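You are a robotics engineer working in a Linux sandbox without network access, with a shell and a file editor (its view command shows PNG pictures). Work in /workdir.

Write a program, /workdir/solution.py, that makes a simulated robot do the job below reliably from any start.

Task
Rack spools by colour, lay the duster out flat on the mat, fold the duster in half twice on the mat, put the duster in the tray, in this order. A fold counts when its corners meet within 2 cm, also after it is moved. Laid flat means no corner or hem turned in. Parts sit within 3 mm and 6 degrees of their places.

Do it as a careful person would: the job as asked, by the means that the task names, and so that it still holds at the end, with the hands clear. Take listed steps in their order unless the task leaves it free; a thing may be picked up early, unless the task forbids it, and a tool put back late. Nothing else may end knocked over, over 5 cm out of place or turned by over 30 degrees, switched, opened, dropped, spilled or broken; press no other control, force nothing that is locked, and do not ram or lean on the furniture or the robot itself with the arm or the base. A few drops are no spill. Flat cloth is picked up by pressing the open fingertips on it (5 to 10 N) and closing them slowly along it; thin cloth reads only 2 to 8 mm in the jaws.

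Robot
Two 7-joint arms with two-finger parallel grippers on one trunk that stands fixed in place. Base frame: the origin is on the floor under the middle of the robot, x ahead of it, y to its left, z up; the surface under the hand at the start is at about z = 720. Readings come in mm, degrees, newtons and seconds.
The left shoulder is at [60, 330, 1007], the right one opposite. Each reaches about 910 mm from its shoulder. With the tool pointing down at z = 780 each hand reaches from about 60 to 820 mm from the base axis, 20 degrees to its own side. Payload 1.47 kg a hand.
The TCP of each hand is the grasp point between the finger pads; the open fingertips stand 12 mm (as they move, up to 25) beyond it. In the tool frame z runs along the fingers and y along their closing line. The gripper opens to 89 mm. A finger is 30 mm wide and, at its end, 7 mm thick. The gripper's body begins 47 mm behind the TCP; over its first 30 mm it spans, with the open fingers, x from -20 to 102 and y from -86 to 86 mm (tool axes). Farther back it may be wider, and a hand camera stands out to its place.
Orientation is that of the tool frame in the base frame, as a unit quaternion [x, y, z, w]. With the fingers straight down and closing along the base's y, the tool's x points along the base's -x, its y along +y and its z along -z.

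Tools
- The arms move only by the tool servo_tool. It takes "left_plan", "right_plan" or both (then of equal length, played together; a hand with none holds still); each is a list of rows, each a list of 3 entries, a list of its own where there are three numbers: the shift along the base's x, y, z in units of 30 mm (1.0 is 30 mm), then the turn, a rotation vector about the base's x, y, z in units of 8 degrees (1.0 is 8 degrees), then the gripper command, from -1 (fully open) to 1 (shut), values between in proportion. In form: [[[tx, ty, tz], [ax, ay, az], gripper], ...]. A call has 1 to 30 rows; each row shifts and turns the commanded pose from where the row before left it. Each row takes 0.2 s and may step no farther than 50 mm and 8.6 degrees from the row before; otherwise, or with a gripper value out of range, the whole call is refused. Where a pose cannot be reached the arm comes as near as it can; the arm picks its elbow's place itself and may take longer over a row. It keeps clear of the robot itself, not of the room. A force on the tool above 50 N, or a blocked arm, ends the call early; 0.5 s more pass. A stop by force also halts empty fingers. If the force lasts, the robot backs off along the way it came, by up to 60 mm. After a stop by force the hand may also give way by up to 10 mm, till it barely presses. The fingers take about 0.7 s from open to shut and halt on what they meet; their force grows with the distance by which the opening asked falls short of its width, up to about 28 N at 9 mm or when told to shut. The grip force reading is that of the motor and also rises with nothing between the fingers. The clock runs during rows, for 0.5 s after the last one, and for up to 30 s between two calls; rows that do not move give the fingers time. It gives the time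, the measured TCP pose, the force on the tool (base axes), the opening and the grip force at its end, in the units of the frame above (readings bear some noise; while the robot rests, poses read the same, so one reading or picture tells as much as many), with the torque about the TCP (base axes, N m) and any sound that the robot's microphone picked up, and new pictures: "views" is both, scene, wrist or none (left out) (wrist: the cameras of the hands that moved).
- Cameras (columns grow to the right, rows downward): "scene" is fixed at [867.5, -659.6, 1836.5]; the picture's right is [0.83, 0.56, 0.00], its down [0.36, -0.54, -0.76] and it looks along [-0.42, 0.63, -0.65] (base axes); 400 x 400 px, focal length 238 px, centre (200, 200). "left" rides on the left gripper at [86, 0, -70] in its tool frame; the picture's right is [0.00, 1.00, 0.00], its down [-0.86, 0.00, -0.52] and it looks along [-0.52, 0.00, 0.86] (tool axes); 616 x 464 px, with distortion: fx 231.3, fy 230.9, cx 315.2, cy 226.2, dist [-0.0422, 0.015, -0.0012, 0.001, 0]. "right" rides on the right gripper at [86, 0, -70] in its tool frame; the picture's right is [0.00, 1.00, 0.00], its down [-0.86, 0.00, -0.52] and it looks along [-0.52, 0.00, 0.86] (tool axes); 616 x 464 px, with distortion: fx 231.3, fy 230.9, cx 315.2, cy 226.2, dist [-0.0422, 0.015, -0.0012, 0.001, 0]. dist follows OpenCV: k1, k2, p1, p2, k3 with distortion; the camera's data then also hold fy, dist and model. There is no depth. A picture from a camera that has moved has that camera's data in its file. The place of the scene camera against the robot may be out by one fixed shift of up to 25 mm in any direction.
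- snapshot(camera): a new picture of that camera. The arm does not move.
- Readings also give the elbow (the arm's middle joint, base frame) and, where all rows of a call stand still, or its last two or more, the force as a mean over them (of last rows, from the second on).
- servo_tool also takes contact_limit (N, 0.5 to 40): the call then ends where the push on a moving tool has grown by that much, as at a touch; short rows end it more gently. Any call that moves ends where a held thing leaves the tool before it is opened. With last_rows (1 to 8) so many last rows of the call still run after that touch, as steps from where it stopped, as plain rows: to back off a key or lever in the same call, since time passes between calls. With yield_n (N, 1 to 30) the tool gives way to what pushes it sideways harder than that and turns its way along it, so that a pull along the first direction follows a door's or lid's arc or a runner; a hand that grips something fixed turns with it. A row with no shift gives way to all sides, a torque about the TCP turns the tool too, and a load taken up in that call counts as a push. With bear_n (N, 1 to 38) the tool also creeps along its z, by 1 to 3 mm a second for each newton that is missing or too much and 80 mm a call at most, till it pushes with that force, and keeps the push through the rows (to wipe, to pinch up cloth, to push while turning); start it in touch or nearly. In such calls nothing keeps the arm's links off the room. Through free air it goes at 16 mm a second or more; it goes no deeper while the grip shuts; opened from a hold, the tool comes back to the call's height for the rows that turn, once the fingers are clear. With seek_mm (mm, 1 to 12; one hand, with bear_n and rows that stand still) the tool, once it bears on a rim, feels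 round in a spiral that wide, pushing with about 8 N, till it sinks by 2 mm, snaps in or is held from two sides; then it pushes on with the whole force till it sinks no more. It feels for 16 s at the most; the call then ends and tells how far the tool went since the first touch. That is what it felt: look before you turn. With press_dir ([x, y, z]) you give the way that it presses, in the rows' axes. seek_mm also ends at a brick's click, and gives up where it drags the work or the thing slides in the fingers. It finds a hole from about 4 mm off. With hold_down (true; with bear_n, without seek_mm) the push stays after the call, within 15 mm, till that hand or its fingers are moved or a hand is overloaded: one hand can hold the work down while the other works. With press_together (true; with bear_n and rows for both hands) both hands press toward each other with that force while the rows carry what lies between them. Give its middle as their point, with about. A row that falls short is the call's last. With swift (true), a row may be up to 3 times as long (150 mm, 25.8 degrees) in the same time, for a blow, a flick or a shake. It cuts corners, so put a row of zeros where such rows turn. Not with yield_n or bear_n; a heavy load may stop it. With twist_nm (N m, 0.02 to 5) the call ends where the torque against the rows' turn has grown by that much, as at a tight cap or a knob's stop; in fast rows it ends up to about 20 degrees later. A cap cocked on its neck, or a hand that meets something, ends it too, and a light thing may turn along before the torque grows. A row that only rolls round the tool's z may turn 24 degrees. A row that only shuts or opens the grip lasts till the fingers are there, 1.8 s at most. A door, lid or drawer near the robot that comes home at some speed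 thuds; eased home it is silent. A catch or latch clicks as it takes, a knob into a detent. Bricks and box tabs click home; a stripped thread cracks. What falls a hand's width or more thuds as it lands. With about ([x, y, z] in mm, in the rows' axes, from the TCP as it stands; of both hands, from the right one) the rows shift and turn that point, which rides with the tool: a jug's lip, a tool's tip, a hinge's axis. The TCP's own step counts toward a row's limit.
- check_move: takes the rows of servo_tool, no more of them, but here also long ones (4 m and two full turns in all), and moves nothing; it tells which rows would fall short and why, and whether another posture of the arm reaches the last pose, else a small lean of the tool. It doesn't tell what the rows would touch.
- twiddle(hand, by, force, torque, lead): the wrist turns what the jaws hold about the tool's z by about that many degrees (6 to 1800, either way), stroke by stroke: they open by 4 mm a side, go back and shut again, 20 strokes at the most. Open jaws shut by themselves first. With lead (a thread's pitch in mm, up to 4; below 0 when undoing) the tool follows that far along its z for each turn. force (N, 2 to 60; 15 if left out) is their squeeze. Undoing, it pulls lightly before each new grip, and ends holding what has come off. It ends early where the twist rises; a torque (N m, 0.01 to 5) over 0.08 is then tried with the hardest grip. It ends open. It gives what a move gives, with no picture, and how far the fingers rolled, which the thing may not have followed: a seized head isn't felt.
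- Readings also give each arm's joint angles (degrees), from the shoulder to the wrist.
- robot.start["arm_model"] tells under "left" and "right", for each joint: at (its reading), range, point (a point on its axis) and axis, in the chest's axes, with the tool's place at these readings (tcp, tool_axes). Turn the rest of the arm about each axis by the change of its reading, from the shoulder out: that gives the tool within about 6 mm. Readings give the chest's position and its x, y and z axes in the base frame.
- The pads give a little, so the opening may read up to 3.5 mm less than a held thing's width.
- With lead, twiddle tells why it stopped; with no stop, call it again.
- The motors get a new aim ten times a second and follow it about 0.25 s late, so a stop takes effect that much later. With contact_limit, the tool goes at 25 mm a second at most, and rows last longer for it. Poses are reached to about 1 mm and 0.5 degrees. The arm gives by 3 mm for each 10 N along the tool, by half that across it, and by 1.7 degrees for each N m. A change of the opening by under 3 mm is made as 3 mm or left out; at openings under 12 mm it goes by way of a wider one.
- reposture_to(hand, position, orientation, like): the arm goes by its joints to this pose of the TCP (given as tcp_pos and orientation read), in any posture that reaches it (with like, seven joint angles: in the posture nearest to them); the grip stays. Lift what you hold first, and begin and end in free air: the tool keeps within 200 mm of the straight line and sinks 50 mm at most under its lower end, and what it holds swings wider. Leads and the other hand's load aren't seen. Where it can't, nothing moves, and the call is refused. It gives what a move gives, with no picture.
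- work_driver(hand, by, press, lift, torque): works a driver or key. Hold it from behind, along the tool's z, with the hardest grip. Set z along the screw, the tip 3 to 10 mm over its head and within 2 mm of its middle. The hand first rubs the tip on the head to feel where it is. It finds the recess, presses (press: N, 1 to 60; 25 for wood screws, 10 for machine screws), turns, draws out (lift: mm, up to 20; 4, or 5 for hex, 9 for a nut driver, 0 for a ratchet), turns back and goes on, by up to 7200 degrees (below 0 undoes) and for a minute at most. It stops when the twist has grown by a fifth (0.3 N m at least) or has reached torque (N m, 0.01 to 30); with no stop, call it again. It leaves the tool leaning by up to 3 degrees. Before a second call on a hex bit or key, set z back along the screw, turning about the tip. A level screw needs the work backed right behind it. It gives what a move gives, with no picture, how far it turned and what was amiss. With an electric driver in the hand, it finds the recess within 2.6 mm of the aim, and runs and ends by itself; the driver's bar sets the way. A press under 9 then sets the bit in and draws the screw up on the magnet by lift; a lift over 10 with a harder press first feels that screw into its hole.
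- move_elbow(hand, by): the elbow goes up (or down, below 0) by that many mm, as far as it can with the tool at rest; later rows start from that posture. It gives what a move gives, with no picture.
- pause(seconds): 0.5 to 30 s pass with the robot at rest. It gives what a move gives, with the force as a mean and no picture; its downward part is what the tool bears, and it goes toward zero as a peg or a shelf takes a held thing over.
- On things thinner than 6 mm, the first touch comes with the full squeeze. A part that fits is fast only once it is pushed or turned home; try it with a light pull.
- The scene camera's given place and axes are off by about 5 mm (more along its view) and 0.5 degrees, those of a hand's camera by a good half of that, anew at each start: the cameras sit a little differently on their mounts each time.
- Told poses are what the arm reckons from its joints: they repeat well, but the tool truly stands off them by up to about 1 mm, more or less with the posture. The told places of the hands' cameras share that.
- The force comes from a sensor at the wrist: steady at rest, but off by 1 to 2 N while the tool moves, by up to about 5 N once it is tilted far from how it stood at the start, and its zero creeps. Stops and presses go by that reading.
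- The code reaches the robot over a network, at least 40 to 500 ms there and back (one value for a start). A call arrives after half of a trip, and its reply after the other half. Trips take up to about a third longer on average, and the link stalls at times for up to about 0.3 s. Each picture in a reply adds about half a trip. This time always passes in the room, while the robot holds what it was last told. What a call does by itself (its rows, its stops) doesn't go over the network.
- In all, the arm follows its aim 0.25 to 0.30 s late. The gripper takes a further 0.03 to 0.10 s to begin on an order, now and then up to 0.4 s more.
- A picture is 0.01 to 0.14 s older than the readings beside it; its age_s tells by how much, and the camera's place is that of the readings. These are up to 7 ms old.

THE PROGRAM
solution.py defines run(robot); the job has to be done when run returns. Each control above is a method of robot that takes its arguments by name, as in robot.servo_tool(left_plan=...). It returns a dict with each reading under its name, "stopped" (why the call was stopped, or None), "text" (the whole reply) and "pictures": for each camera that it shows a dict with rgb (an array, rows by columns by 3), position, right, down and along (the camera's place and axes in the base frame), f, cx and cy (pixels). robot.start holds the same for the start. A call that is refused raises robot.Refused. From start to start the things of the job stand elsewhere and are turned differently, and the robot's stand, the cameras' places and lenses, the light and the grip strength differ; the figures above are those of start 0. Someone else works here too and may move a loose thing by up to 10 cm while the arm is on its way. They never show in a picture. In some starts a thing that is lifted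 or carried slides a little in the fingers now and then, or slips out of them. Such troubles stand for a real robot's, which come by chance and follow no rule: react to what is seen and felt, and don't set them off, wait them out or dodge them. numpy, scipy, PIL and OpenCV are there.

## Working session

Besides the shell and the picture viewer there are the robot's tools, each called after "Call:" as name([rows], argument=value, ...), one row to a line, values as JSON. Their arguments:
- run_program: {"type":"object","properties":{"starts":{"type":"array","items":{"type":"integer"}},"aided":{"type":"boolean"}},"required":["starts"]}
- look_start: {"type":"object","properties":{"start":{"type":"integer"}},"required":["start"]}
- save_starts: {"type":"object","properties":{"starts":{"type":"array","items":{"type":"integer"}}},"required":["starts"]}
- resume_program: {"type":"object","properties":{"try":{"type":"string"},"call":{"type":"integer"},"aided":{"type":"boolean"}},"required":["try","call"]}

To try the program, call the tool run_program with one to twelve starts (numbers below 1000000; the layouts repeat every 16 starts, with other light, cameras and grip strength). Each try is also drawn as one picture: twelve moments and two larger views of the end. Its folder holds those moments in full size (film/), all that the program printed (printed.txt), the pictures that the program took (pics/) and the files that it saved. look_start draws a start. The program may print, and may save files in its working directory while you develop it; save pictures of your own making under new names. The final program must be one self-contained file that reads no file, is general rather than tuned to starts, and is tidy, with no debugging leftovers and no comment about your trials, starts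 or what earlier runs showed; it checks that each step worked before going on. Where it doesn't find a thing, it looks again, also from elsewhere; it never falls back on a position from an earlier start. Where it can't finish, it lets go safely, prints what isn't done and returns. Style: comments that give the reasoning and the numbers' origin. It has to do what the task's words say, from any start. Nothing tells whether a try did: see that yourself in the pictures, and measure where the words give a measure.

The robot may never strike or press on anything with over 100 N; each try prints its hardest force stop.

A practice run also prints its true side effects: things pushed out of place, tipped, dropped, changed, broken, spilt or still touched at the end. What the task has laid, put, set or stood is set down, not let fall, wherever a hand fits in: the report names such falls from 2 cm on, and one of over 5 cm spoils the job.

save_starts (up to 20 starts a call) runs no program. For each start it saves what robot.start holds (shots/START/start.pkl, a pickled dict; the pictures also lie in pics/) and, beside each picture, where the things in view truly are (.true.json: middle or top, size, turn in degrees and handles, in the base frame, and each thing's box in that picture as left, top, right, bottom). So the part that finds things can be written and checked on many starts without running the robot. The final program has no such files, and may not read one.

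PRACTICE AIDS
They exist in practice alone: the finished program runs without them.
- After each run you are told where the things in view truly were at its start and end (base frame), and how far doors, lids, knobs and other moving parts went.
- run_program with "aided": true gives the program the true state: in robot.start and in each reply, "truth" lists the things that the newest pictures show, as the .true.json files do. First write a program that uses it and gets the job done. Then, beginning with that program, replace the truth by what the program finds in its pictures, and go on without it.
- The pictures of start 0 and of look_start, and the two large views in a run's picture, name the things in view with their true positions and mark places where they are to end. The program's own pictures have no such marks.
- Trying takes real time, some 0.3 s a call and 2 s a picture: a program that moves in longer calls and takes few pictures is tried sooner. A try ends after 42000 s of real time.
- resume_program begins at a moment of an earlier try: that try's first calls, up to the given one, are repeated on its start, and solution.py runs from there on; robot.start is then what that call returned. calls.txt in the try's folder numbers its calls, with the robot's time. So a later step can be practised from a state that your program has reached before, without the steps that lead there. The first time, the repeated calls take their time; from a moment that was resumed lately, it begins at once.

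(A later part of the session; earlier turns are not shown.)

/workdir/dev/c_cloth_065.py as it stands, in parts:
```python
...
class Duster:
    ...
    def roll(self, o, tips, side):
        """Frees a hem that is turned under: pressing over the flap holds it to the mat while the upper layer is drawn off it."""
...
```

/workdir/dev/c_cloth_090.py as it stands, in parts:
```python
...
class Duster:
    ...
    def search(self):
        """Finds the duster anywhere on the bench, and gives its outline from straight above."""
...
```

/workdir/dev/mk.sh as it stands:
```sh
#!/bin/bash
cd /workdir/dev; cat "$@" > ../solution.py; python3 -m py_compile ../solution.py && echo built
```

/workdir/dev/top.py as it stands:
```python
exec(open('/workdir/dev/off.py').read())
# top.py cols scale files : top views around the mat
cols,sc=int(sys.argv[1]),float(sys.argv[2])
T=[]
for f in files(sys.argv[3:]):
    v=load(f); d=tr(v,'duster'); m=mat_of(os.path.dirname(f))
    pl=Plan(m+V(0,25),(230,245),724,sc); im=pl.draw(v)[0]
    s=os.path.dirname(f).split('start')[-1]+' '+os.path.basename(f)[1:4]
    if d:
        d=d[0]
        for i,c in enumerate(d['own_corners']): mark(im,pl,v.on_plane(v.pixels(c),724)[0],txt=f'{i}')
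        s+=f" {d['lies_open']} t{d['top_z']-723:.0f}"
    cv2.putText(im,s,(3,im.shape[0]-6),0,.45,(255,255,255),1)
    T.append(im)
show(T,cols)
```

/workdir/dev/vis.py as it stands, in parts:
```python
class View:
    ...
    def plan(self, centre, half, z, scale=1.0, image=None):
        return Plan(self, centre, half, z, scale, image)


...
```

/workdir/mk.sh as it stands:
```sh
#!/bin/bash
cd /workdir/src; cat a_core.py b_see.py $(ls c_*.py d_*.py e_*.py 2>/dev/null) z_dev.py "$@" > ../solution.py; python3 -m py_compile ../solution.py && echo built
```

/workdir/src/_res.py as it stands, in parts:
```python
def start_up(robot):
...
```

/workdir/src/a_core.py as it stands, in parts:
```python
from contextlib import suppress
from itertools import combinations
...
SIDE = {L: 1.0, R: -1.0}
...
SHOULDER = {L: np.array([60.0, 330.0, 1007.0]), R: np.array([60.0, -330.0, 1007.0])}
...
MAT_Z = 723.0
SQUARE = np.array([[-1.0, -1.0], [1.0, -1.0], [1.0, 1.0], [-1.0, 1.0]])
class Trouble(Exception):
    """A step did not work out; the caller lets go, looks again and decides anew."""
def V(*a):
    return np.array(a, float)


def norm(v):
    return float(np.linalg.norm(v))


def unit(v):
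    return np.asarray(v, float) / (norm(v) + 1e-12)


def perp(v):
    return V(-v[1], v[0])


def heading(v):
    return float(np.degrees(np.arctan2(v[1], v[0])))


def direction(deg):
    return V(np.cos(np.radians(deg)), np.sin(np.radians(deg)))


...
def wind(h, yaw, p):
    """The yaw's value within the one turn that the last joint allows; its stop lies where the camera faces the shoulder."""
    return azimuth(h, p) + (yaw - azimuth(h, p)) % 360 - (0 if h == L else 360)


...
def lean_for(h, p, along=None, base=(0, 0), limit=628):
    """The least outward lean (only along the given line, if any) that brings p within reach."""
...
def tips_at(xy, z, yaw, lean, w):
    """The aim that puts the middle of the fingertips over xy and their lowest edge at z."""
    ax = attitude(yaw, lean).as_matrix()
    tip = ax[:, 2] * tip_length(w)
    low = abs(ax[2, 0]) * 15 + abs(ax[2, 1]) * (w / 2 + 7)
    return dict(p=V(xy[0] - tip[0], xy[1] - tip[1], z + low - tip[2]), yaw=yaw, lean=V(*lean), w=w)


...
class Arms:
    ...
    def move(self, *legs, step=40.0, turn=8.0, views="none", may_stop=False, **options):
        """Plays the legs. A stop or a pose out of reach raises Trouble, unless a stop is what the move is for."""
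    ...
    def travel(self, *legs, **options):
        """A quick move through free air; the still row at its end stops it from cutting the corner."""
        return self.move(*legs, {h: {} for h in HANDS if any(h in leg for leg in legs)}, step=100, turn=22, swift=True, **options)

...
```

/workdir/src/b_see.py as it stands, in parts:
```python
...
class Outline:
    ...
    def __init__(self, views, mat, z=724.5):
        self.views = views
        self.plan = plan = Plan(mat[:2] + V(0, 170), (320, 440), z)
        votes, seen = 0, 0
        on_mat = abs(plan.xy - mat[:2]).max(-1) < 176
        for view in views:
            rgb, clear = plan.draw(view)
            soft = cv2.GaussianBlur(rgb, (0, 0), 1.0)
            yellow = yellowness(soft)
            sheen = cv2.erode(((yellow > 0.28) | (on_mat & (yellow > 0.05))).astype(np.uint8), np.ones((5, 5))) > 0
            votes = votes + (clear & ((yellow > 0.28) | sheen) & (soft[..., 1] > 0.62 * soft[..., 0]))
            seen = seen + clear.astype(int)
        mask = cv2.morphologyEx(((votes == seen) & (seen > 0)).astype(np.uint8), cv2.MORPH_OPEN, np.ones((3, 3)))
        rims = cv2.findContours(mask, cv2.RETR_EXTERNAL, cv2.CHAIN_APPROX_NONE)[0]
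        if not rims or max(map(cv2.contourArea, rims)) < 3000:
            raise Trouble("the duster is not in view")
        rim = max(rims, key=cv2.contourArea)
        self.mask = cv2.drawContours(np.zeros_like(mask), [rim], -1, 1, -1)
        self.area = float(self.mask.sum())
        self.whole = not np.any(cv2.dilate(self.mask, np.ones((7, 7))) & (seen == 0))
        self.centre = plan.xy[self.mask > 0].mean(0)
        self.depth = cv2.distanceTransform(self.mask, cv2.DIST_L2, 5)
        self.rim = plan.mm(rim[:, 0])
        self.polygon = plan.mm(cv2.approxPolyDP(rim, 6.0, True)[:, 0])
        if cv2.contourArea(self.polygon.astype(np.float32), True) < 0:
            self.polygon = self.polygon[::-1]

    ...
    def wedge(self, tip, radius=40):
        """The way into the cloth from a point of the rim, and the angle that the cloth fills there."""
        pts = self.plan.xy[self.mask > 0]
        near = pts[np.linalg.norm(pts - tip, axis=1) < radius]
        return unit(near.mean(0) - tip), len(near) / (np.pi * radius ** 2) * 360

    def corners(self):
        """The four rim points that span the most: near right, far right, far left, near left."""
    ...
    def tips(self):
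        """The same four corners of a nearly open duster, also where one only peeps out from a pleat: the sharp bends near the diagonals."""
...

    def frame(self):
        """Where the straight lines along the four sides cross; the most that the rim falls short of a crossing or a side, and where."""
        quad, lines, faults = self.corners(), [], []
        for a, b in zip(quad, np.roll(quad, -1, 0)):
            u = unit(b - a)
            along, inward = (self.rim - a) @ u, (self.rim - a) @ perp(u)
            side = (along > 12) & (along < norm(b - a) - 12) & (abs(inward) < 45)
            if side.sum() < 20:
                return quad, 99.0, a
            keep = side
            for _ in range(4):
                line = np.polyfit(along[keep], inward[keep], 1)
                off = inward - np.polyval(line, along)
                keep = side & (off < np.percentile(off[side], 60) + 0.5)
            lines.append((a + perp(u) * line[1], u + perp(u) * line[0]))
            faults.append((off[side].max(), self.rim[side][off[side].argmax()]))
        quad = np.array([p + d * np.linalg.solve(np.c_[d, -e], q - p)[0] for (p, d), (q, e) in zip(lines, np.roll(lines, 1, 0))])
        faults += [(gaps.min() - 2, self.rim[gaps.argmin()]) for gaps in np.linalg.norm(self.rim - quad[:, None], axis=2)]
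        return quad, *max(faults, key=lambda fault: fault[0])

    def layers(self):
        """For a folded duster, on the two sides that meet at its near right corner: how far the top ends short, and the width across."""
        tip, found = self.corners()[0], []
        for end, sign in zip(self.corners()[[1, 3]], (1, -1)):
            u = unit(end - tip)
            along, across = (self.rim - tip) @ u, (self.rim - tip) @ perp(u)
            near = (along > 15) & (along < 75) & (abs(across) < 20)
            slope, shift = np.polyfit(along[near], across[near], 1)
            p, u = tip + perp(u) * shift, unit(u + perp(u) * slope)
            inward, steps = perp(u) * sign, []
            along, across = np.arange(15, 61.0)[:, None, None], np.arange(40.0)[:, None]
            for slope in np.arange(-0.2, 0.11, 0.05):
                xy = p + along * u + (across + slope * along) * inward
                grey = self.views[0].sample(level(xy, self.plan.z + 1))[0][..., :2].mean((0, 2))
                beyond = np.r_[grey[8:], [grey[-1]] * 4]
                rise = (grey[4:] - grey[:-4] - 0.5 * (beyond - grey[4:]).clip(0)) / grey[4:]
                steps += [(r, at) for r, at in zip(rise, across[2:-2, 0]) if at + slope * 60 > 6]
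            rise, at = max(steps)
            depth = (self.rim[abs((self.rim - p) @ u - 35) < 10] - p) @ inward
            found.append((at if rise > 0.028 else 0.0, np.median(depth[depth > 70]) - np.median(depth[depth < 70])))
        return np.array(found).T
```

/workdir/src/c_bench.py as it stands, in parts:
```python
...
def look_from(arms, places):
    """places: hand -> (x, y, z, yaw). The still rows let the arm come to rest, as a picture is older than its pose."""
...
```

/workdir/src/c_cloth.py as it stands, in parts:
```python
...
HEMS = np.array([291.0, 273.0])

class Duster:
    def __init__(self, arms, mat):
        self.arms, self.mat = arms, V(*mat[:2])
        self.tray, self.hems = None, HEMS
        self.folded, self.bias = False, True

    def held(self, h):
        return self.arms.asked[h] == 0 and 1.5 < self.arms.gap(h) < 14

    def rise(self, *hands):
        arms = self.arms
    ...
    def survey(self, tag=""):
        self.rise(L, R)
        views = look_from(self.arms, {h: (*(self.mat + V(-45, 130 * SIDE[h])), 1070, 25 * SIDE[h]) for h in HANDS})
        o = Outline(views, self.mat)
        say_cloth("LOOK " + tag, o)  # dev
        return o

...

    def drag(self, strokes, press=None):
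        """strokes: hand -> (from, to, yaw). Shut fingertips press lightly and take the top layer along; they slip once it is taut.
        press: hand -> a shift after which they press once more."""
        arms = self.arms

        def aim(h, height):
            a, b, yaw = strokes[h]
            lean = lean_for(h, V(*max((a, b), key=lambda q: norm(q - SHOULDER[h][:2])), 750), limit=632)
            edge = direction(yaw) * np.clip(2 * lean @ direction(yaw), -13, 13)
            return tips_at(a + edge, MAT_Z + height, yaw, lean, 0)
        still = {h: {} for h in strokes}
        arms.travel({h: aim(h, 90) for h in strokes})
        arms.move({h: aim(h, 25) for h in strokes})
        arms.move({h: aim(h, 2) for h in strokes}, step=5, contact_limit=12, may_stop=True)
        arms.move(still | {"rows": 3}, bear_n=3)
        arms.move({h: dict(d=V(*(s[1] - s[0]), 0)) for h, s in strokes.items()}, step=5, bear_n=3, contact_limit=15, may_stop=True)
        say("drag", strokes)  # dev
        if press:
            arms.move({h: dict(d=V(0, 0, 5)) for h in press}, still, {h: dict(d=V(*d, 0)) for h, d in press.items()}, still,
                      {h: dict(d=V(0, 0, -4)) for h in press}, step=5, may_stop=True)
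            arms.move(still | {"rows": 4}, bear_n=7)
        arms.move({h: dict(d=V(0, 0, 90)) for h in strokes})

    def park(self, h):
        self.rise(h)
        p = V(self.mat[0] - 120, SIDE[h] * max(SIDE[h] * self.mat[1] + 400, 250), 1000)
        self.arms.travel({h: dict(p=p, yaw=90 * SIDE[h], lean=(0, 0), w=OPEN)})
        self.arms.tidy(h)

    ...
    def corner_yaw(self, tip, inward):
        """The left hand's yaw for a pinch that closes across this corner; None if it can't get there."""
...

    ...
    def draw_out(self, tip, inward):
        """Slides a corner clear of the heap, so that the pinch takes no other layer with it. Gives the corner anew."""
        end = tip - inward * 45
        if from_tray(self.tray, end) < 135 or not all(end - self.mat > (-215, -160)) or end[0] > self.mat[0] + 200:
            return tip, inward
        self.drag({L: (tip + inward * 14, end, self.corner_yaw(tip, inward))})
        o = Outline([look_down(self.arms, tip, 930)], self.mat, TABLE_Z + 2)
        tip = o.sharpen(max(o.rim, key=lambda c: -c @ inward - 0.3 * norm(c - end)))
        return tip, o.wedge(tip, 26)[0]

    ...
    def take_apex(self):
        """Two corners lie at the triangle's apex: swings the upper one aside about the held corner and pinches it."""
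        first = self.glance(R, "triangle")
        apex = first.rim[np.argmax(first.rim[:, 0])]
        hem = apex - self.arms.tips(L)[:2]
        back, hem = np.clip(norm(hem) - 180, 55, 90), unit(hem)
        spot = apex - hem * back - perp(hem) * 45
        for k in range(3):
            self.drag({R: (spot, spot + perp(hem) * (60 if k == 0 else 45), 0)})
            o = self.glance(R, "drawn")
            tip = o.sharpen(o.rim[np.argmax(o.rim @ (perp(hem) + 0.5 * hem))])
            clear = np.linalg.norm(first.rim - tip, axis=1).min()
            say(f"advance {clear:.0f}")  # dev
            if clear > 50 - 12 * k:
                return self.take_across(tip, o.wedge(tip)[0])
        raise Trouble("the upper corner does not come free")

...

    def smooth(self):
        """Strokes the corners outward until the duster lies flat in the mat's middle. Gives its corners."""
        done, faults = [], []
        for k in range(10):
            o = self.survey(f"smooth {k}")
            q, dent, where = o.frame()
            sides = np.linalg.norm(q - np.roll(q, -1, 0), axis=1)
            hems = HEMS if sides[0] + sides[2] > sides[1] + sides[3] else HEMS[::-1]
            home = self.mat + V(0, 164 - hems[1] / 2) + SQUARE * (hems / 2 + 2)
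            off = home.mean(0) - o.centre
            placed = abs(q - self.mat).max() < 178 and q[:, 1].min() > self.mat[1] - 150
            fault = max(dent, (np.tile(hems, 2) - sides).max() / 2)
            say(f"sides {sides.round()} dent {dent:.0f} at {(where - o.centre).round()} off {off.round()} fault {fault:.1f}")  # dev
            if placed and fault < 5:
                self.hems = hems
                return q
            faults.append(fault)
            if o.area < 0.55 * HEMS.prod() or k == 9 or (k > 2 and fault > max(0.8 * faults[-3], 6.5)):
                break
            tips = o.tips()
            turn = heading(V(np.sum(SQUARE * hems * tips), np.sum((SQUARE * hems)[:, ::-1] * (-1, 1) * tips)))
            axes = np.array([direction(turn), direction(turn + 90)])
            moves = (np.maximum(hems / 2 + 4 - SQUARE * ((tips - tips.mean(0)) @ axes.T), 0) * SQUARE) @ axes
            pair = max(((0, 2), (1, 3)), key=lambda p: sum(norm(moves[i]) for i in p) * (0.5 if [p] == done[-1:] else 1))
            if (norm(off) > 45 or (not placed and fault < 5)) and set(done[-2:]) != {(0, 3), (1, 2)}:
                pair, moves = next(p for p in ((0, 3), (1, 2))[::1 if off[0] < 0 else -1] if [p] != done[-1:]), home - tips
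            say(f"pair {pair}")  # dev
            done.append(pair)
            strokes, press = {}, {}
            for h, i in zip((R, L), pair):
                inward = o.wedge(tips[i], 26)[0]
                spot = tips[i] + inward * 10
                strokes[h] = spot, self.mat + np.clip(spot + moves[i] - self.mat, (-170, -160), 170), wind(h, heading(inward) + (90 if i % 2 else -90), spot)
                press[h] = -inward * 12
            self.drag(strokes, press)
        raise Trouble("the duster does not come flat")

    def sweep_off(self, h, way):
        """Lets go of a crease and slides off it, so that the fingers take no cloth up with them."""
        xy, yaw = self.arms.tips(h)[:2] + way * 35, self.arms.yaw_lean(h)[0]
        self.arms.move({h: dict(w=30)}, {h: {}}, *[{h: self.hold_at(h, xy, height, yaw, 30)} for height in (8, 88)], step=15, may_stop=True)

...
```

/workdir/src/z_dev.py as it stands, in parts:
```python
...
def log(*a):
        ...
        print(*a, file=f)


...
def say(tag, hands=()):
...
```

```bash
cd /workdir; cp src/b_see.py dev/b_see_090.py; python3 - <<'E'
s=open('src/b_see.py').read()
s=s.replace("""        self.views = views
""","""        self.views, self.shapes = views, []
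""")
s=s.replace("""            votes = votes + (clear & ((yellow > 0.28) | sheen) & (soft[..., 1] > 0.62 * soft[..., 0]))
            seen = seen + clear.astype(int)
""","""            self.shapes.append((clear & ((yellow > 0.28) | sheen) & (soft[..., 1] > 0.62 * soft[..., 0]), clear))
        votes, seen = np.sum(self.shapes, 0)
""").replace("""        votes, seen = 0, 0
""","")
a=s.index("    def frame(self):"); b=s.index("    def layers(self):")
s=s[:a]+'''    def frame(self):
        """Where the straight lines along the four sides cross, how far the rim stays from each crossing, and the deepest dent in a side."""
        quad, lines, dent = self.corners(), [], 0.0
        for a, b in zip(quad, np.roll(quad, -1, 0)):
            i, j = sorted(np.linalg.norm(self.rim - c, axis=1).argmin() for c in (a, b))
            arc = min(self.rim[i:j], np.r_[self.rim[j:], self.rim[:i]], key=len)
            u = unit(b - a)
            along, inward = ((arc - a) @ np.c_[u, perp(u)]).T
            side = keep = (along > 12) & (along < norm(b - a) - 12)
            if side.sum() < 20:
                raise Trouble("the duster has no four sides")
            for _ in range(4):
                line = np.polyfit(along[keep], inward[keep], 1)
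                off = inward - np.polyval(line, along)
                keep = side & (off < np.percentile(off[side], 60) + 0.5)
            lines.append((a + perp(u) * line[1], u + perp(u) * line[0]))
            dent = max(dent, off[side].max())
        quad = np.array([p + d * np.linalg.solve(np.c_[d, -e], q - p)[0] for (p, d), (q, e) in zip(lines, np.roll(lines, 1, 0))])
        return quad, np.linalg.norm(self.rim - quad[:, None], axis=2).min(1), dent

    def lift(self, tip):
        """How high a tip stands: the more slantwise from within a camera sees it, the farther out it appears."""
        out, near = unit(tip - self.centre), np.linalg.norm(self.plan.xy - tip, axis=2) < 30
        sights = [((tip - view.eye[:2]) @ out / (view.eye[2] - self.plan.z), np.sort(self.plan.xy[shape & near] @ out)[-4])
                  for view, (shape, clear) in zip(self.views, self.shapes) if clear[near].all() and shape[near].sum() > 4]
        return np.polyfit(*np.transpose(sights), 1)[0] if len(sights) > 1 else 0.0

'''+s[b:]
open('src/b_see.py','w').write(s)

s=open('src/c_cloth.py').read()
s=s.replace("""        views = look_from(self.arms, {h: (*(self.mat + V(-45, 130 * SIDE[h])), 1070, 25 * SIDE[h]) for h in HANDS})
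""","""        views = []
        for x, z, yaw in ((-55, 1070, 25), (60, 1020, 155)):
            views += look_from(self.arms, {h: (*(self.mat + V(x, 26 + 155 * SIDE[h])), z, yaw * SIDE[h]) for h in HANDS})
""")
a=s.index("    def smooth(self):"); b=s.index("    def sweep_off(")
s=s[:a]+'''    def smooth(self):
        """Strokes the corners until the duster lies flat in the mat's middle. Gives its corners."""
        done, faults, rolled = [], [], np.zeros(4, int)
        for k in range(16):
            o = self.survey(f"smooth {k}")
            if o.area < 0.55 * HEMS.prod():
                break
            (q, gaps, dent), tips = o.frame(), o.tips()
            lifts = V(*map(o.lift, tips))
            sides = np.linalg.norm(q - np.roll(q, -1, 0), axis=1)
            hems = HEMS if sides[0] + sides[2] > sides[1] + sides[3] else HEMS[::-1]
            home = self.mat + V(0, 164 - hems[1] / 2) + SQUARE * (hems / 2 + 2)
            off = home.mean(0) - o.centre
            placed = abs(q - self.mat).max() < 178 and q[:, 1].min() > self.mat[1] - 150
            fault = max(dent, gaps.max() - 2, (np.tile(hems, 2) - sides).max() / 2, lifts.max() - 6)
            blunt = V(*[o.wedge(tip, 12)[1] for tip in tips]) > 122
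            say(f"sides {sides.round()} dent {dent:.0f} gaps {gaps.round()} lifts {lifts.round()} angles {[round(o.wedge(t, 12)[1]) for t in tips]} off {off.round()} fault {fault:.1f}")  # dev
            if placed and fault < 5:
                self.hems = hems
                return q
            faults.append(fault)
            if k > 5 and min(faults[-5:]) > 0.8 * min(faults[:-5]):
                break
            axes = unit(V(np.sum(SQUARE * hems * tips), np.sum((SQUARE * hems)[:, ::-1] * (-1, 1) * tips)))
            axes = np.array([axes, perp(axes)])
            open_wide = o.area > 0.92 * HEMS.prod()
            tucked = [i for i in range(4) if blunt[i] and gaps[i] > 8 and open_wide and (lifts[i] < 9 or gaps[i] > 20) and rolled[i] % 2 == 0]
            if tucked and done[-1:] != [()]:
                i = max(tucked, key=lambda i: gaps[i])
                h, inward = (R if i < 2 else L), -unit(SQUARE[i] @ axes)
                spot = q[i] + inward * (2 * gaps[i] + 13 if gaps[i] < 20 else gaps[i] + 30)
                say(f"pair roll{i}")  # dev
                self.drag({h: (spot, spot + inward * np.clip(2 * gaps[i] + 10, 35, 70), self.stroke_yaw(h, i, inward, spot))})
                rolled[i] += 1
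                done.append(())
                continue
            moves = (np.maximum(hems / 2 + 4 - SQUARE * ((tips - tips.mean(0)) @ axes.T), 0) * SQUARE) @ axes
            need = np.linalg.norm(moves, axis=1) + 2 * np.maximum(lifts - 8, 0)
            pair = max(((0, 2), (1, 3)), key=lambda p: need[list(p)].sum() * (0.5 if [p] == done[-1:] else 1))
            if (norm(off) > 45 or (not placed and fault < 5)) and set(done[-2:]) != {(0, 3), (1, 2)}:
                pair, moves = next(p for p in ((0, 3), (1, 2))[::1 if off[0] < 0 else -1] if [p] != done[-1:]), home - tips
            strokes, press = {}, {}
            for h, i in zip((R, L), pair):
                inward = o.wedge(tips[i], 26)[0]
                skim = open_wide and done[-1:] != [()] and (lifts[i] > 8 or blunt[i])
                spot = tips[i] + inward * (28 if skim else 10)
                strokes[h] = spot, self.mat + np.clip(spot + moves[i] * (0.5 if skim else 1) - self.mat, (-170, -160), 170), self.stroke_yaw(h, i, inward, spot)
                press[h] = -inward * 24 + moves[i] / 2 if skim else -inward * 4
                rolled[i] += skim and rolled[i] % 2
                pair += ("s",) * bool(skim)  # dev
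            say(f"pair {pair}")  # dev
            done.append(pair[:2])
            self.drag(strokes, press)
        raise Trouble("the duster does not come flat")

    @staticmethod
    def stroke_yaw(h, corner, inward, spot):
        return wind(h, heading(inward) + (90 if corner % 2 else -90), spot)

'''+s[b:]
open('src/c_cloth.py','w').write(s)
E
cat > dev/x/u3.py <<'E'


def run(robot):
    arms, cloth = start_up(robot)
    try:
        q = cloth.smooth()
        say("FLAT")
    except Trouble as t:
        say("TROUBLE " + str(t), HANDS)
E
dev/res2.sh 090 dev/x/u3.py
```

```text
built
```

Call:
resume_program(try="090_start50", call=195, aided=true)

```text
start 50: the program ran to its end; ended at 537 s after 38 calls; force stops 0; side effects: duster is still touched; picture: runs/094_start50/film.png
truly, at the start (base frame, mm): spool middle [562.0, -565.0, 746.0], turned 124.0 degrees; spool middle [540.0, -404.0, 746.0], turned 77.0 degrees; spool middle [751.0, -514.0, 746.0], turned 25.0 degrees; spool middle [634.0, -402.0, 746.0], turned 117.0 degrees; spool middle [551.0, -484.0, 746.0], turned 31.0 degrees; spool middle [758.0, -404.0, 746.0], turned -158.0 degrees; duster middle [507.0, 302.0, 739.0], its own corners [[547.0, 394.0, 721.0], [494.0, 308.0, 721.0], [549.0, 285.0, 727.0], [549.0, 359.0, 721.0]], 28% lying open; mat top [650.0, -75.0, 723.0], turned -90.0 degrees; duster tray top [780.0, 250.0, 724.0], turned -90.0 degrees; spool rack middle [655.0, -305.0, 749.0], turned -90.0 degrees; tray middle [780.0, 250.0, 731.0], turned -90.0 degrees
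truly, at the end (base frame, mm): spool middle [499.0, -305.0, 764.0], turned 124.0 degrees; spool middle [562.0, -305.0, 764.0], turned 105.0 degrees; spool middle [624.0, -304.0, 764.0], turned 25.0 degrees; spool middle [685.0, -305.0, 764.0], turned 118.0 degrees; spool middle [748.0, -305.0, 764.0], turned 61.0 degrees; spool middle [809.0, -304.0, 764.0], turned -158.0 degrees; duster middle [667.0, -68.0, 724.0], its own corners [[543.0, -229.0, 724.0], [515.0, 67.0, 723.0], [792.0, 90.0, 731.0], [802.0, -187.0, 724.0]], 100% lying open; mat top [650.0, -75.0, 723.0], turned -90.0 degrees; duster tray top [780.0, 250.0, 724.0], turned -90.0 degrees; spool rack middle [655.0, -305.0, 749.0], turned -90.0 degrees; tray middle [780.0, 250.0, 731.0], turned -90.0 degrees
```

```bash
cd /workdir; cat runs/094_start50/log.txt | cut -c1-200
```

```text
calibration [-1.67, 1.61, 2.59, 0.23, 0.25, 0.02, -2.32, 2.0, 2.11, 0.26, -0.01, 0.13, 649.59, -74.6, -0.15, 180.25]
[2 t=464] tray [779.8 251.1   0. ]
[4 t=469] LOOK smooth 0 area 78.8 open 1.0 top 729 [[550,-229,724],[519,67,724],[795,86,729],[802,-191,724]]
[4 t=469] sides [267. 289. 272. 294.] dent 9 gaps [ 1. 14.  2.  2.] lifts [-3.  2.  5. -2.] angles [121, 134, 98, 116] off [-21.  13.] fault 11.8
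[4 t=469] pair roll1
[9 t=479] drag | r [765, -145, 750] y-131 l10,2 F[1.5, -1.9, 3.7] g0.0
[12 t=486] LOOK smooth 1 area 75.2 open 0.95 top 746 [[550,-229,724],[519,67,724],[795,86,729],[780,-173,724]]
[12 t=486] sides [262. 285. 273. 296.] dent 25 gaps [ 2. 41.  1.  3.] lifts [-3. 13.  5. -1.] angles [125, 148, 100, 124] off [-15.   8.] fault 38.6
[12 t=486] pair (1, 3)
[17 t=495] drag | r [810, -188, 750] y-147 l12,2 F[-2.7, 0.2, 2.3] g0.0 | l [519, 68, 748] y51 l0,-0 F[2.1, -1.4, 3.0] g0.0
[22 t=506] LOOK smooth 2 area 78.2 open 0.99 top 733 [[551,-224,724],[515,68,724],[789,91,733],[806,-187,724]]
[22 t=506] sides [268. 288. 269. 292.] dent 8 gaps [ 1. 13.  1.  2.] lifts [-2.  5.  9. -1.] angles [121, 130, 106, 116] off [-19.   9.] fault 10.5
[22 t=506] pair (0, 2, 's')
   ~ room 27 right 9 5 [549.0, -217.0, 748.0, -44.0, 0.0, -0.0, 0.0]
[27 t=514] drag | r [546, -219, 748] y-43 l0,0 F[2.2, 0.7, 2.9] g0.0 | l [779, 62, 751] y144 l13,-5 F[-0.5, -0.9, 2.5] g0.0
   ~ room 28 right 5 5 [546.0, -219.0, 748.0, -43.0, 0.0, 0.0, 0.0]
   ~ room 29 right 5 5 [542.0, -223.0, 748.0, -44.0, 0.0, -0.0, 0.0]
   ~ room 30 right 5 5 [542.0, -223.0, 748.0, -44.0, 0.0, -0.0, 0.0]
[32 t=526] LOOK smooth 3 area 78.7 open 0.99 top 738 [[541,-229,724],[517,66,724],[792,90,732],[806,-187,724]]
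[32 t=526] sides [271. 287. 270. 292.] dent 5 gaps [ 1. 10.  1.  1.] lifts [-3.  6.  7. -2.] angles [120, 136, 116, 125] off [-16.  11.] fault 8.5
[32 t=526] pair (1, 3, 's', 's')
[37 t=534] drag | r [799, -174, 750] y-152 l10,2 F[-2.6, 0.5, 4.3] g0.0 | l [539, 49, 749] y50 l0,-0 F[2.4, -0.9, 3.0] g0.0
   ! 38 right hand out of reach, approached as far as the arm can: row 11 (row 11: the arm is stretched; short by 5.0 mm and 0.0 degrees)
[38 t=537] TROUBLE out of reach | l [516, 69, 748] y50 l0,-0 F[-0.3, 0.5, 2.7] g0.0 | r [816, -200, 754] y-152 l10,2 F[-0.3, -0.3, 0.2] g0.0
```

```bash
cd /workdir; python3 - <<'E'
s=open('src/c_cloth.py').read()
a=s.index("    def drag(self"); b=s.index("    def park(")
s=s[:a]+'''    def drag(self, strokes):
        """strokes: hand -> Stroke. Shut fingertips press lightly and take the top layer along; they slip once it is taut."""
        arms = self.arms

        def aim(h, height):
            s = strokes[h]
            farthest = max((s.start - s.slant * 25, s.end + s.skim), key=lambda q: norm(q - SHOULDER[h][:2]))
            lean = lean_for(h, V(*farthest, 750), limit=630)
            edge = direction(s.yaw) * np.clip(2 * lean @ direction(s.yaw), -13, 13)
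            return tips_at(s.start + edge - s.slant * min(height, 25), MAT_Z + height, s.yaw, lean, 0)
        still = {h: {} for h in strokes}
        arms.travel({h: aim(h, 90) for h in strokes})
        arms.move({h: aim(h, 25) for h in strokes})
        arms.move({h: aim(h, 2) for h in strokes}, step=5, contact_limit=12, may_stop=True)
        arms.move(still | {"rows": 3}, bear_n=3)
        arms.move({h: dict(d=V(*(s.end - s.start), 0)) for h, s in strokes.items()}, step=5, bear_n=3, contact_limit=15, may_stop=True)
        say("drag", strokes)  # dev
        if any(norm(s.skim) for s in strokes.values()):
            arms.move({h: dict(d=V(0, 0, 4)) for h in strokes}, still, {h: dict(d=V(*s.skim, 0)) for h, s in strokes.items()}, still,
                      {h: dict(d=V(0, 0, -3)) for h in strokes}, step=5, may_stop=True)
            arms.move(still | {"rows": 4}, bear_n=7)
        arms.move({h: dict(d=V(0, 0, 90)) for h in strokes})

'''+s[b:]
s=s.replace('''

class Duster:''','''
Stroke = namedtuple("Stroke", "start end yaw slant skim", defaults=(V(0, 0), V(0, 0)))


class Duster:''',1)
s=s.replace("self.drag({L: (tip + inward * 14, end, self.corner_yaw(tip, inward))})","self.drag({L: Stroke(tip + inward * 14, end, self.corner_yaw(tip, inward))})")
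s=s.replace("self.drag({R: (spot, spot + perp(hem) * (60 if k == 0 else 45), 0)})","self.drag({R: Stroke(spot, spot + perp(hem) * (60 if k == 0 else 45), 0)})")
a=s.index("    def smooth(self):"); b=s.index("    def sweep_off(")
s=s[:a]+'''    def stroke(self, h, corner, tip, inward, shift, how):
        """The stroke that takes a corner's tip by this shift."""
        depth = dict(plain=10, under=14, up=28, roll=25)[how]
        start, early = tip + inward * depth, shift / (2 if how == "up" else 1)
        end = self.mat + np.clip(start + early - inward * 10 * (how == "under") - self.mat, (-170, -160), 170)
        yaw = wind(h, heading(inward) + (90 if corner % 2 else -90), start)
        return Stroke(start, end, yaw, inward * (how == "under"), (shift - early - inward * 22) * (how == "up"))

    def smooth(self):
        """Strokes the corners until the duster lies flat in the mat's middle. Gives its corners."""
        done, faults, last = [], [], ["plain", "roll", "plain", "plain"]
        for k in range(16):
            o = self.survey(f"smooth {k}")
            if o.area < 0.55 * HEMS.prod():
                break
            (q, gaps, dent), tips = o.frame(), o.tips()
            lifts = V(*map(o.lift, tips))
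            sides = np.linalg.norm(q - np.roll(q, -1, 0), axis=1)
            hems = HEMS if sides[0] + sides[2] > sides[1] + sides[3] else HEMS[::-1]
            home = self.mat + V(0, 164 - hems[1] / 2) + SQUARE * (hems / 2 + 2)
            off = home.mean(0) - o.centre
            placed = abs(q - self.mat).max() < 178 and q[:, 1].min() > self.mat[1] - 150
            fault = max(dent, gaps.max() - 2, (np.tile(hems, 2) - sides).max() / 2, lifts.max() - 6)
            say(f"sides {sides.round()} dent {dent:.0f} gaps {gaps.round()} lifts {lifts.round()} angles {[round(o.wedge(t, 16)[1]) for t in tips]} off {off.round()} fault {fault:.1f}")  # dev
            if placed and fault < 5:
                self.hems = hems
                return q
            faults.append(fault)
            if k > 5 and min(faults[-5:]) > 0.8 * min(faults[:-5]):
                break
            axes = unit(V(np.sum(SQUARE * hems * tips), np.sum((SQUARE * hems)[:, ::-1] * (-1, 1) * tips)))
            axes = np.array([axes, perp(axes)])
            hows = ["under" if how == "roll" else "plain" for how in last]
            for i in range(4):
                if hows[i] == "plain" and o.area > 0.92 * HEMS.prod():
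                    blunt = gaps[i] > 7 and o.wedge(tips[i], 16)[1] > 118
                    if blunt and (lifts[i] < 9 or gaps[i] > 20 or last[i] == "up"):
                        hows[i] = "roll"
                    elif blunt or lifts[i] > 8:
                        hows[i] = "up"
            if "roll" in hows and "under" not in hows:
                i = hows.index("roll")
                h, inward, last[i] = (R if i < 2 else L), -unit(SQUARE[i] @ axes), "roll"
                say(f"pair roll{i}")  # dev
                self.drag({h: self.stroke(h, i, q[i] + inward * gaps[i], inward, inward * np.clip(2 * gaps[i] + 5, 32, 70), "roll")})
                continue
            moves = (np.maximum(hems / 2 + 4 - SQUARE * ((tips - tips.mean(0)) @ axes.T), 0) * SQUARE) @ axes
            need = np.linalg.norm(moves, axis=1) + 2 * np.maximum(lifts - 8, 0)
            pair = max(((0, 2), (1, 3)), key=lambda p: need[list(p)].sum() * (0.5 if [p] == done[-1:] else 1))
            if (norm(off) > 45 or (not placed and fault < 5)) and set(done[-2:]) != {(0, 3), (1, 2)}:
                pair, moves = next(p for p in ((0, 3), (1, 2))[::1 if off[0] < 0 else -1] if [p] != done[-1:]), home - tips
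            done.append(pair)
            for i in pair:
                last[i] = "plain" if hows[i] == "roll" else hows[i]
            say("pair " + "".join(f"{i}{last[i][:2]}".replace("pl", "") for i in pair))  # dev
            self.drag({h: self.stroke(h, i, tips[i], o.wedge(tips[i], 26)[0], moves[i], last[i]) for h, i in zip((R, L), pair)})
        raise Trouble("the duster does not come flat")

'''+s[b:]
open('src/c_cloth.py','w').write(s)
s=open('src/a_core.py').read()
if 'namedtuple' not in s: s=s.replace("from contextlib","from collections import namedtuple\nfrom contextlib",1)
open('src/a_core.py','w').write(s)
E
grep -n "pair" dev/sm.py; sed -i 's/last = \[\], \[\], \["plain", "roll", "plain", "plain"\]/last = [], [], ["plain", "roll" if fresh else "plain", "plain", "plain"]/; s/def smooth(self):/def smooth(self, fresh=True):/' src/c_cloth.py; sed -i 's/cloth.smooth()/cloth.smooth(False)/' dev/x/u3.py; dev/res2.sh 090 dev/x/u3.py
```

```text
21:        elif t.startswith('pair'): out+=' p'+''.join(re.findall(r'\d',t))
built
```

Call:
resume_program(try="090_start50", call=195, aided=true)

```text
start 50: the program ran to its end; ended at 502 s after 20 calls; force stops 0; side effects: none; picture: runs/095_start50/film.png
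truly, at the start (base frame, mm): spool middle [562.0, -565.0, 746.0], turned 124.0 degrees; spool middle [540.0, -404.0, 746.0], turned 77.0 degrees; spool middle [751.0, -514.0, 746.0], turned 25.0 degrees; spool middle [634.0, -402.0, 746.0], turned 117.0 degrees; spool middle [551.0, -484.0, 746.0], turned 31.0 degrees; spool middle [758.0, -404.0, 746.0], turned -158.0 degrees; duster middle [507.0, 302.0, 739.0], its own corners [[547.0, 394.0, 721.0], [494.0, 308.0, 721.0], [549.0, 285.0, 727.0], [549.0, 359.0, 721.0]], 28% lying open; mat top [650.0, -75.0, 723.0], turned -90.0 degrees; duster tray top [780.0, 250.0, 724.0], turned -90.0 degrees; spool rack middle [655.0, -305.0, 749.0], turned -90.0 degrees; tray middle [780.0, 250.0, 731.0], turned -90.0 degrees
truly, at the end (base frame, mm): spool middle [499.0, -305.0, 764.0], turned 124.0 degrees; spool middle [562.0, -305.0, 764.0], turned 105.0 degrees; spool middle [624.0, -304.0, 764.0], turned 25.0 degrees; spool middle [685.0, -305.0, 764.0], turned 118.0 degrees; spool middle [748.0, -305.0, 764.0], turned 61.0 degrees; spool middle [809.0, -304.0, 764.0], turned -158.0 degrees; duster middle [672.0, -68.0, 724.0], its own corners [[554.0, -226.0, 724.0], [519.0, 66.0, 724.0], [792.0, 87.0, 731.0], [825.0, -202.0, 724.0]], 98% lying open; mat top [650.0, -75.0, 723.0], turned -90.0 degrees; duster tray top [780.0, 250.0, 724.0], turned -90.0 degrees; spool rack middle [655.0, -305.0, 749.0], turned -90.0 degrees; tray middle [780.0, 250.0, 731.0], turned -90.0 degrees
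```

```bash
cd /workdir; grep -v "drag\|room" runs/095_start50/log.txt | cut -c1-200
```

```text
calibration [-1.67, 1.61, 2.59, 0.23, 0.25, 0.02, -2.32, 2.0, 2.11, 0.26, -0.01, 0.13, 649.59, -74.6, -0.15, 180.25]
[2 t=464] tray [779.8 251.1   0. ]
[4 t=469] LOOK smooth 0 area 78.8 open 1.0 top 729 [[550,-229,724],[519,67,724],[795,86,729],[802,-191,724]]
[4 t=469] sides [267. 289. 272. 294.] dent 9 gaps [ 1. 14.  2.  2.] lifts [-3.  2.  5. -2.] angles [115, 134, 97, 113] off [-21.  13.] fault 11.8
[4 t=469] pair roll1
[12 t=484] LOOK smooth 1 area 76.1 open 0.97 top 741 [[550,-229,724],[519,67,724],[795,86,729],[797,-184,724]]
[12 t=484] sides [264. 287. 273. 295.] dent 19 gaps [ 1. 30.  1.  2.] lifts [-3.  1.  5. -1.] angles [120, 141, 103, 117] off [-16.   9.] fault 27.6
[12 t=484] pair 1un3
[20 t=502] LOOK smooth 2 area 77.7 open 0.98 top 731 [[554,-226,724],[519,66,724],[792,87,731],[825,-202,724]]
[20 t=502] sides [266. 291. 267. 291.] dent 4 gaps [1. 2. 1. 2.] lifts [-2. -1.  7. -2.] angles [120, 126, 103, 120] off [-22.  12.] fault 3.5
[20 t=502] FLAT
```

```bash
cd /workdir; grep -n "inward \* [0-9]*, heading(perp" dev/c_cloth_08[5-9].py dev/c_cloth_090.py | cut -c1-170; grep -n "depth\|tilt" dev/c_cloth_088.py | head; python3 - <<'E'
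import glob,re,collections
for run in ('085','086','088','089','090'):
    st=collections.Counter(); G=[]
    for d in glob.glob(f'/workdir/runs/{run}_start*'):
        L=open(d+'/log.txt').read().split('\n'); g=None; ref=[]
        for i,l in enumerate(L):
            m=re.search(r'pinch w(48|53|58) \| r .* g([\d.]+)',l)
            if m:
                if float(m.group(2))<1.5: st['miss']+=1; continue
                g=float(m.group(2)); kind='relay' if any('relay' in x for x in L[max(0,i-4):i]) else 'apex'
            if g and 'left the' in l and 'right' in l: st[kind+' slip']+=1; G.append(g); g=None
            if g and 'LOOK smooth 0' in l:
                st[kind+' ok']+=1; st[kind+' open']+=float(re.search(r'open (\S+)',l).group(1)); g=None
    for k in ('apex','relay'): st[k+' open']=round(st[k+' open']/max(st[k+' ok'],1),2)
    print(run,dict(st),G)
E
```

```text
dev/c_cloth_086.py:243:        self.pinch(R, tip + inward * 41, heading(perp(inward)), 48, inward * 4)
dev/c_cloth_089.py:244:        self.pinch(R, tip + inward * 52, heading(perp(inward)), 48, inward * 4)
dev/c_cloth_090.py:257:        self.pinch(R, tip + inward * 52, heading(perp(inward)), 48, inward * 4)
384:        depth = np.ptp(o.rim[abs(o.rim[:, 1] - q[0][1] - 45) < 25] @ perp(unit(q[3] - q[0])))
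385:        say(f"width {norm(q[3] - q[0]):.0f} depth {depth:.0f} right {norm(q[1] - q[0]):.0f}")  # dev
386:        if abs(norm(q[3] - q[0]) - self.hems[1]) > 15 or abs(depth - half) > 9:
085 {'apex ok': 10, 'apex open': 0.9, 'relay ok': 3, 'relay open': 0.92} []
086 {'apex ok': 18, 'apex open': 0.87, 'relay ok': 12, 'relay open': 0.93, 'miss': 2} []
088 {'apex ok': 12, 'apex open': 0.89, 'relay ok': 24, 'relay open': 0.92} []
089 {'apex ok': 14, 'apex open': 0.83, 'relay ok': 21, 'relay open': 0.88} []
090 {'apex ok': 27, 'apex open': 0.79, 'apex slip': 4, 'relay ok': 9, 'relay open': 0.86, 'miss': 3} [3.3, 1.9, 1.6, 1.9]
```

```bash
cd /workdir; sed -n '/def spread/,/def take_far/p' dev/c_cloth_086.py | tail -22; sed -n '/def take_across/,/def take_apex/p;/def spread/,/def take_far/p' dev/c_cloth_088.py | grep -v "^$" | sed -n '1,6p;22,50p'
```

```text
        def both(xy, height, part, up):
            across = direction(87 - turn * (1 - part))
            at = {L: xy, R: xy - across * span}
            base = {L: -perp(across) * min(60 * up, np.degrees(np.arcsin(np.clip((xy[0] - 215) / 273, 0, 1)))), R: across * 45 * up}
            yaws = {L: yaw[L] + turn * part, R: yaw[R] + turn * part + 45 * up}
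            z = {L: MAT_Z + height, R: MAT_Z + height - 25 * up}
            return {h: tips_at(at[h], z[h], yaws[h], lean_for(h, V(*at[h], z[h] + 26), base=base[h]), 0) for h in HANDS}
        hang, start = V(510, mat[1] + 146), mat + V(-157, 146)
        self.carry(both(grip, 60, 0, 0.1) | {"step": 20}, both((grip + hang) / 2, 200, 0.5, 0.6), both(hang, 320, 1, 1), step=30)
        span = self.tauten(max(280 - span, 20), 10)
        self.shake(HANDS, V(1, 0))
        arms.call("snapshot", camera="scene"); say_cloth("hanging")  # dev
        self.carry(both(start, 290, 1, 1), {h: {} for h in HANDS} | {"rows": 4})
        legs = []
        for run, height in ((0, 262), (22, 225), (80, 190), (150, 155), (215, 112), (265, 62), (295, 15)):
            up = height / 270
            legs.append(both(start + V(run, 0), height, 1, up) | {R: both(start + V(run * 0.92, 0), max(height, 50), 1, up)[R]})
        self.carry(*legs, step=30)
        self.carry({L: dict(z=arms.pos(L)[2] - 12), R: dict(d=V(-22, 22, -45)), "step": 9})
        self.unpinch({L: V(0, 0, 0), R: V(36, -36, 0)}, 5)

    def take_far_corners(self, o):
    def take_across(self, tip, inward):
        """The right hand pinches a corner with its fingers closing along the diagonal."""
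        self.pinch(R, tip + inward * self.deep, heading(perp(inward)), 48, inward * 4)
    def take_apex(self):
    def spread(self):
        """Lifts the duster by the two neighbouring corners that the hands hold, and lays it out away from the robot."""
        arms.call("snapshot", camera="scene"); say_cloth("hanging"); say_joints()  # dev
        self.carry(both(start, 290, 1, 1), {h: {} for h in HANDS} | {"rows": 4})
        legs = []
        for run, height in ((0, 262), (22, 225), (80, 190), (150, 155), (215, 112), (265, 62), (295, 15)):
            up = height / 270
            legs.append(both(start + V(run, 0), height, 1, up) | {R: both(start + V(run * 0.92, 0), max(height, 50), 1, up)[R]})
        self.carry(*legs, step=30)
        out = direction(yaw[R] + turn + 90)
        xy = arms.tips(R)[:2] - out * 31
        lean = lean_for(R, V(*(xy + out * 45), 750), along=perp(out), base=-out * 10, limit=634)
        self.carry({L: dict(z=arms.pos(L)[2] - 12), R: tips_at(xy, MAT_Z + 4, yaw[R] + turn, lean, 0), "step": 9})
        self.unpinch(out)
    def take_far_corners(self, o):
```

```bash
cd /workdir; python3 dev/top.py 4 1.2 090s53:161l,170r,177l,198l 090s48:185l,194r 090s44:153l,174l
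```

```text
(no output)
```

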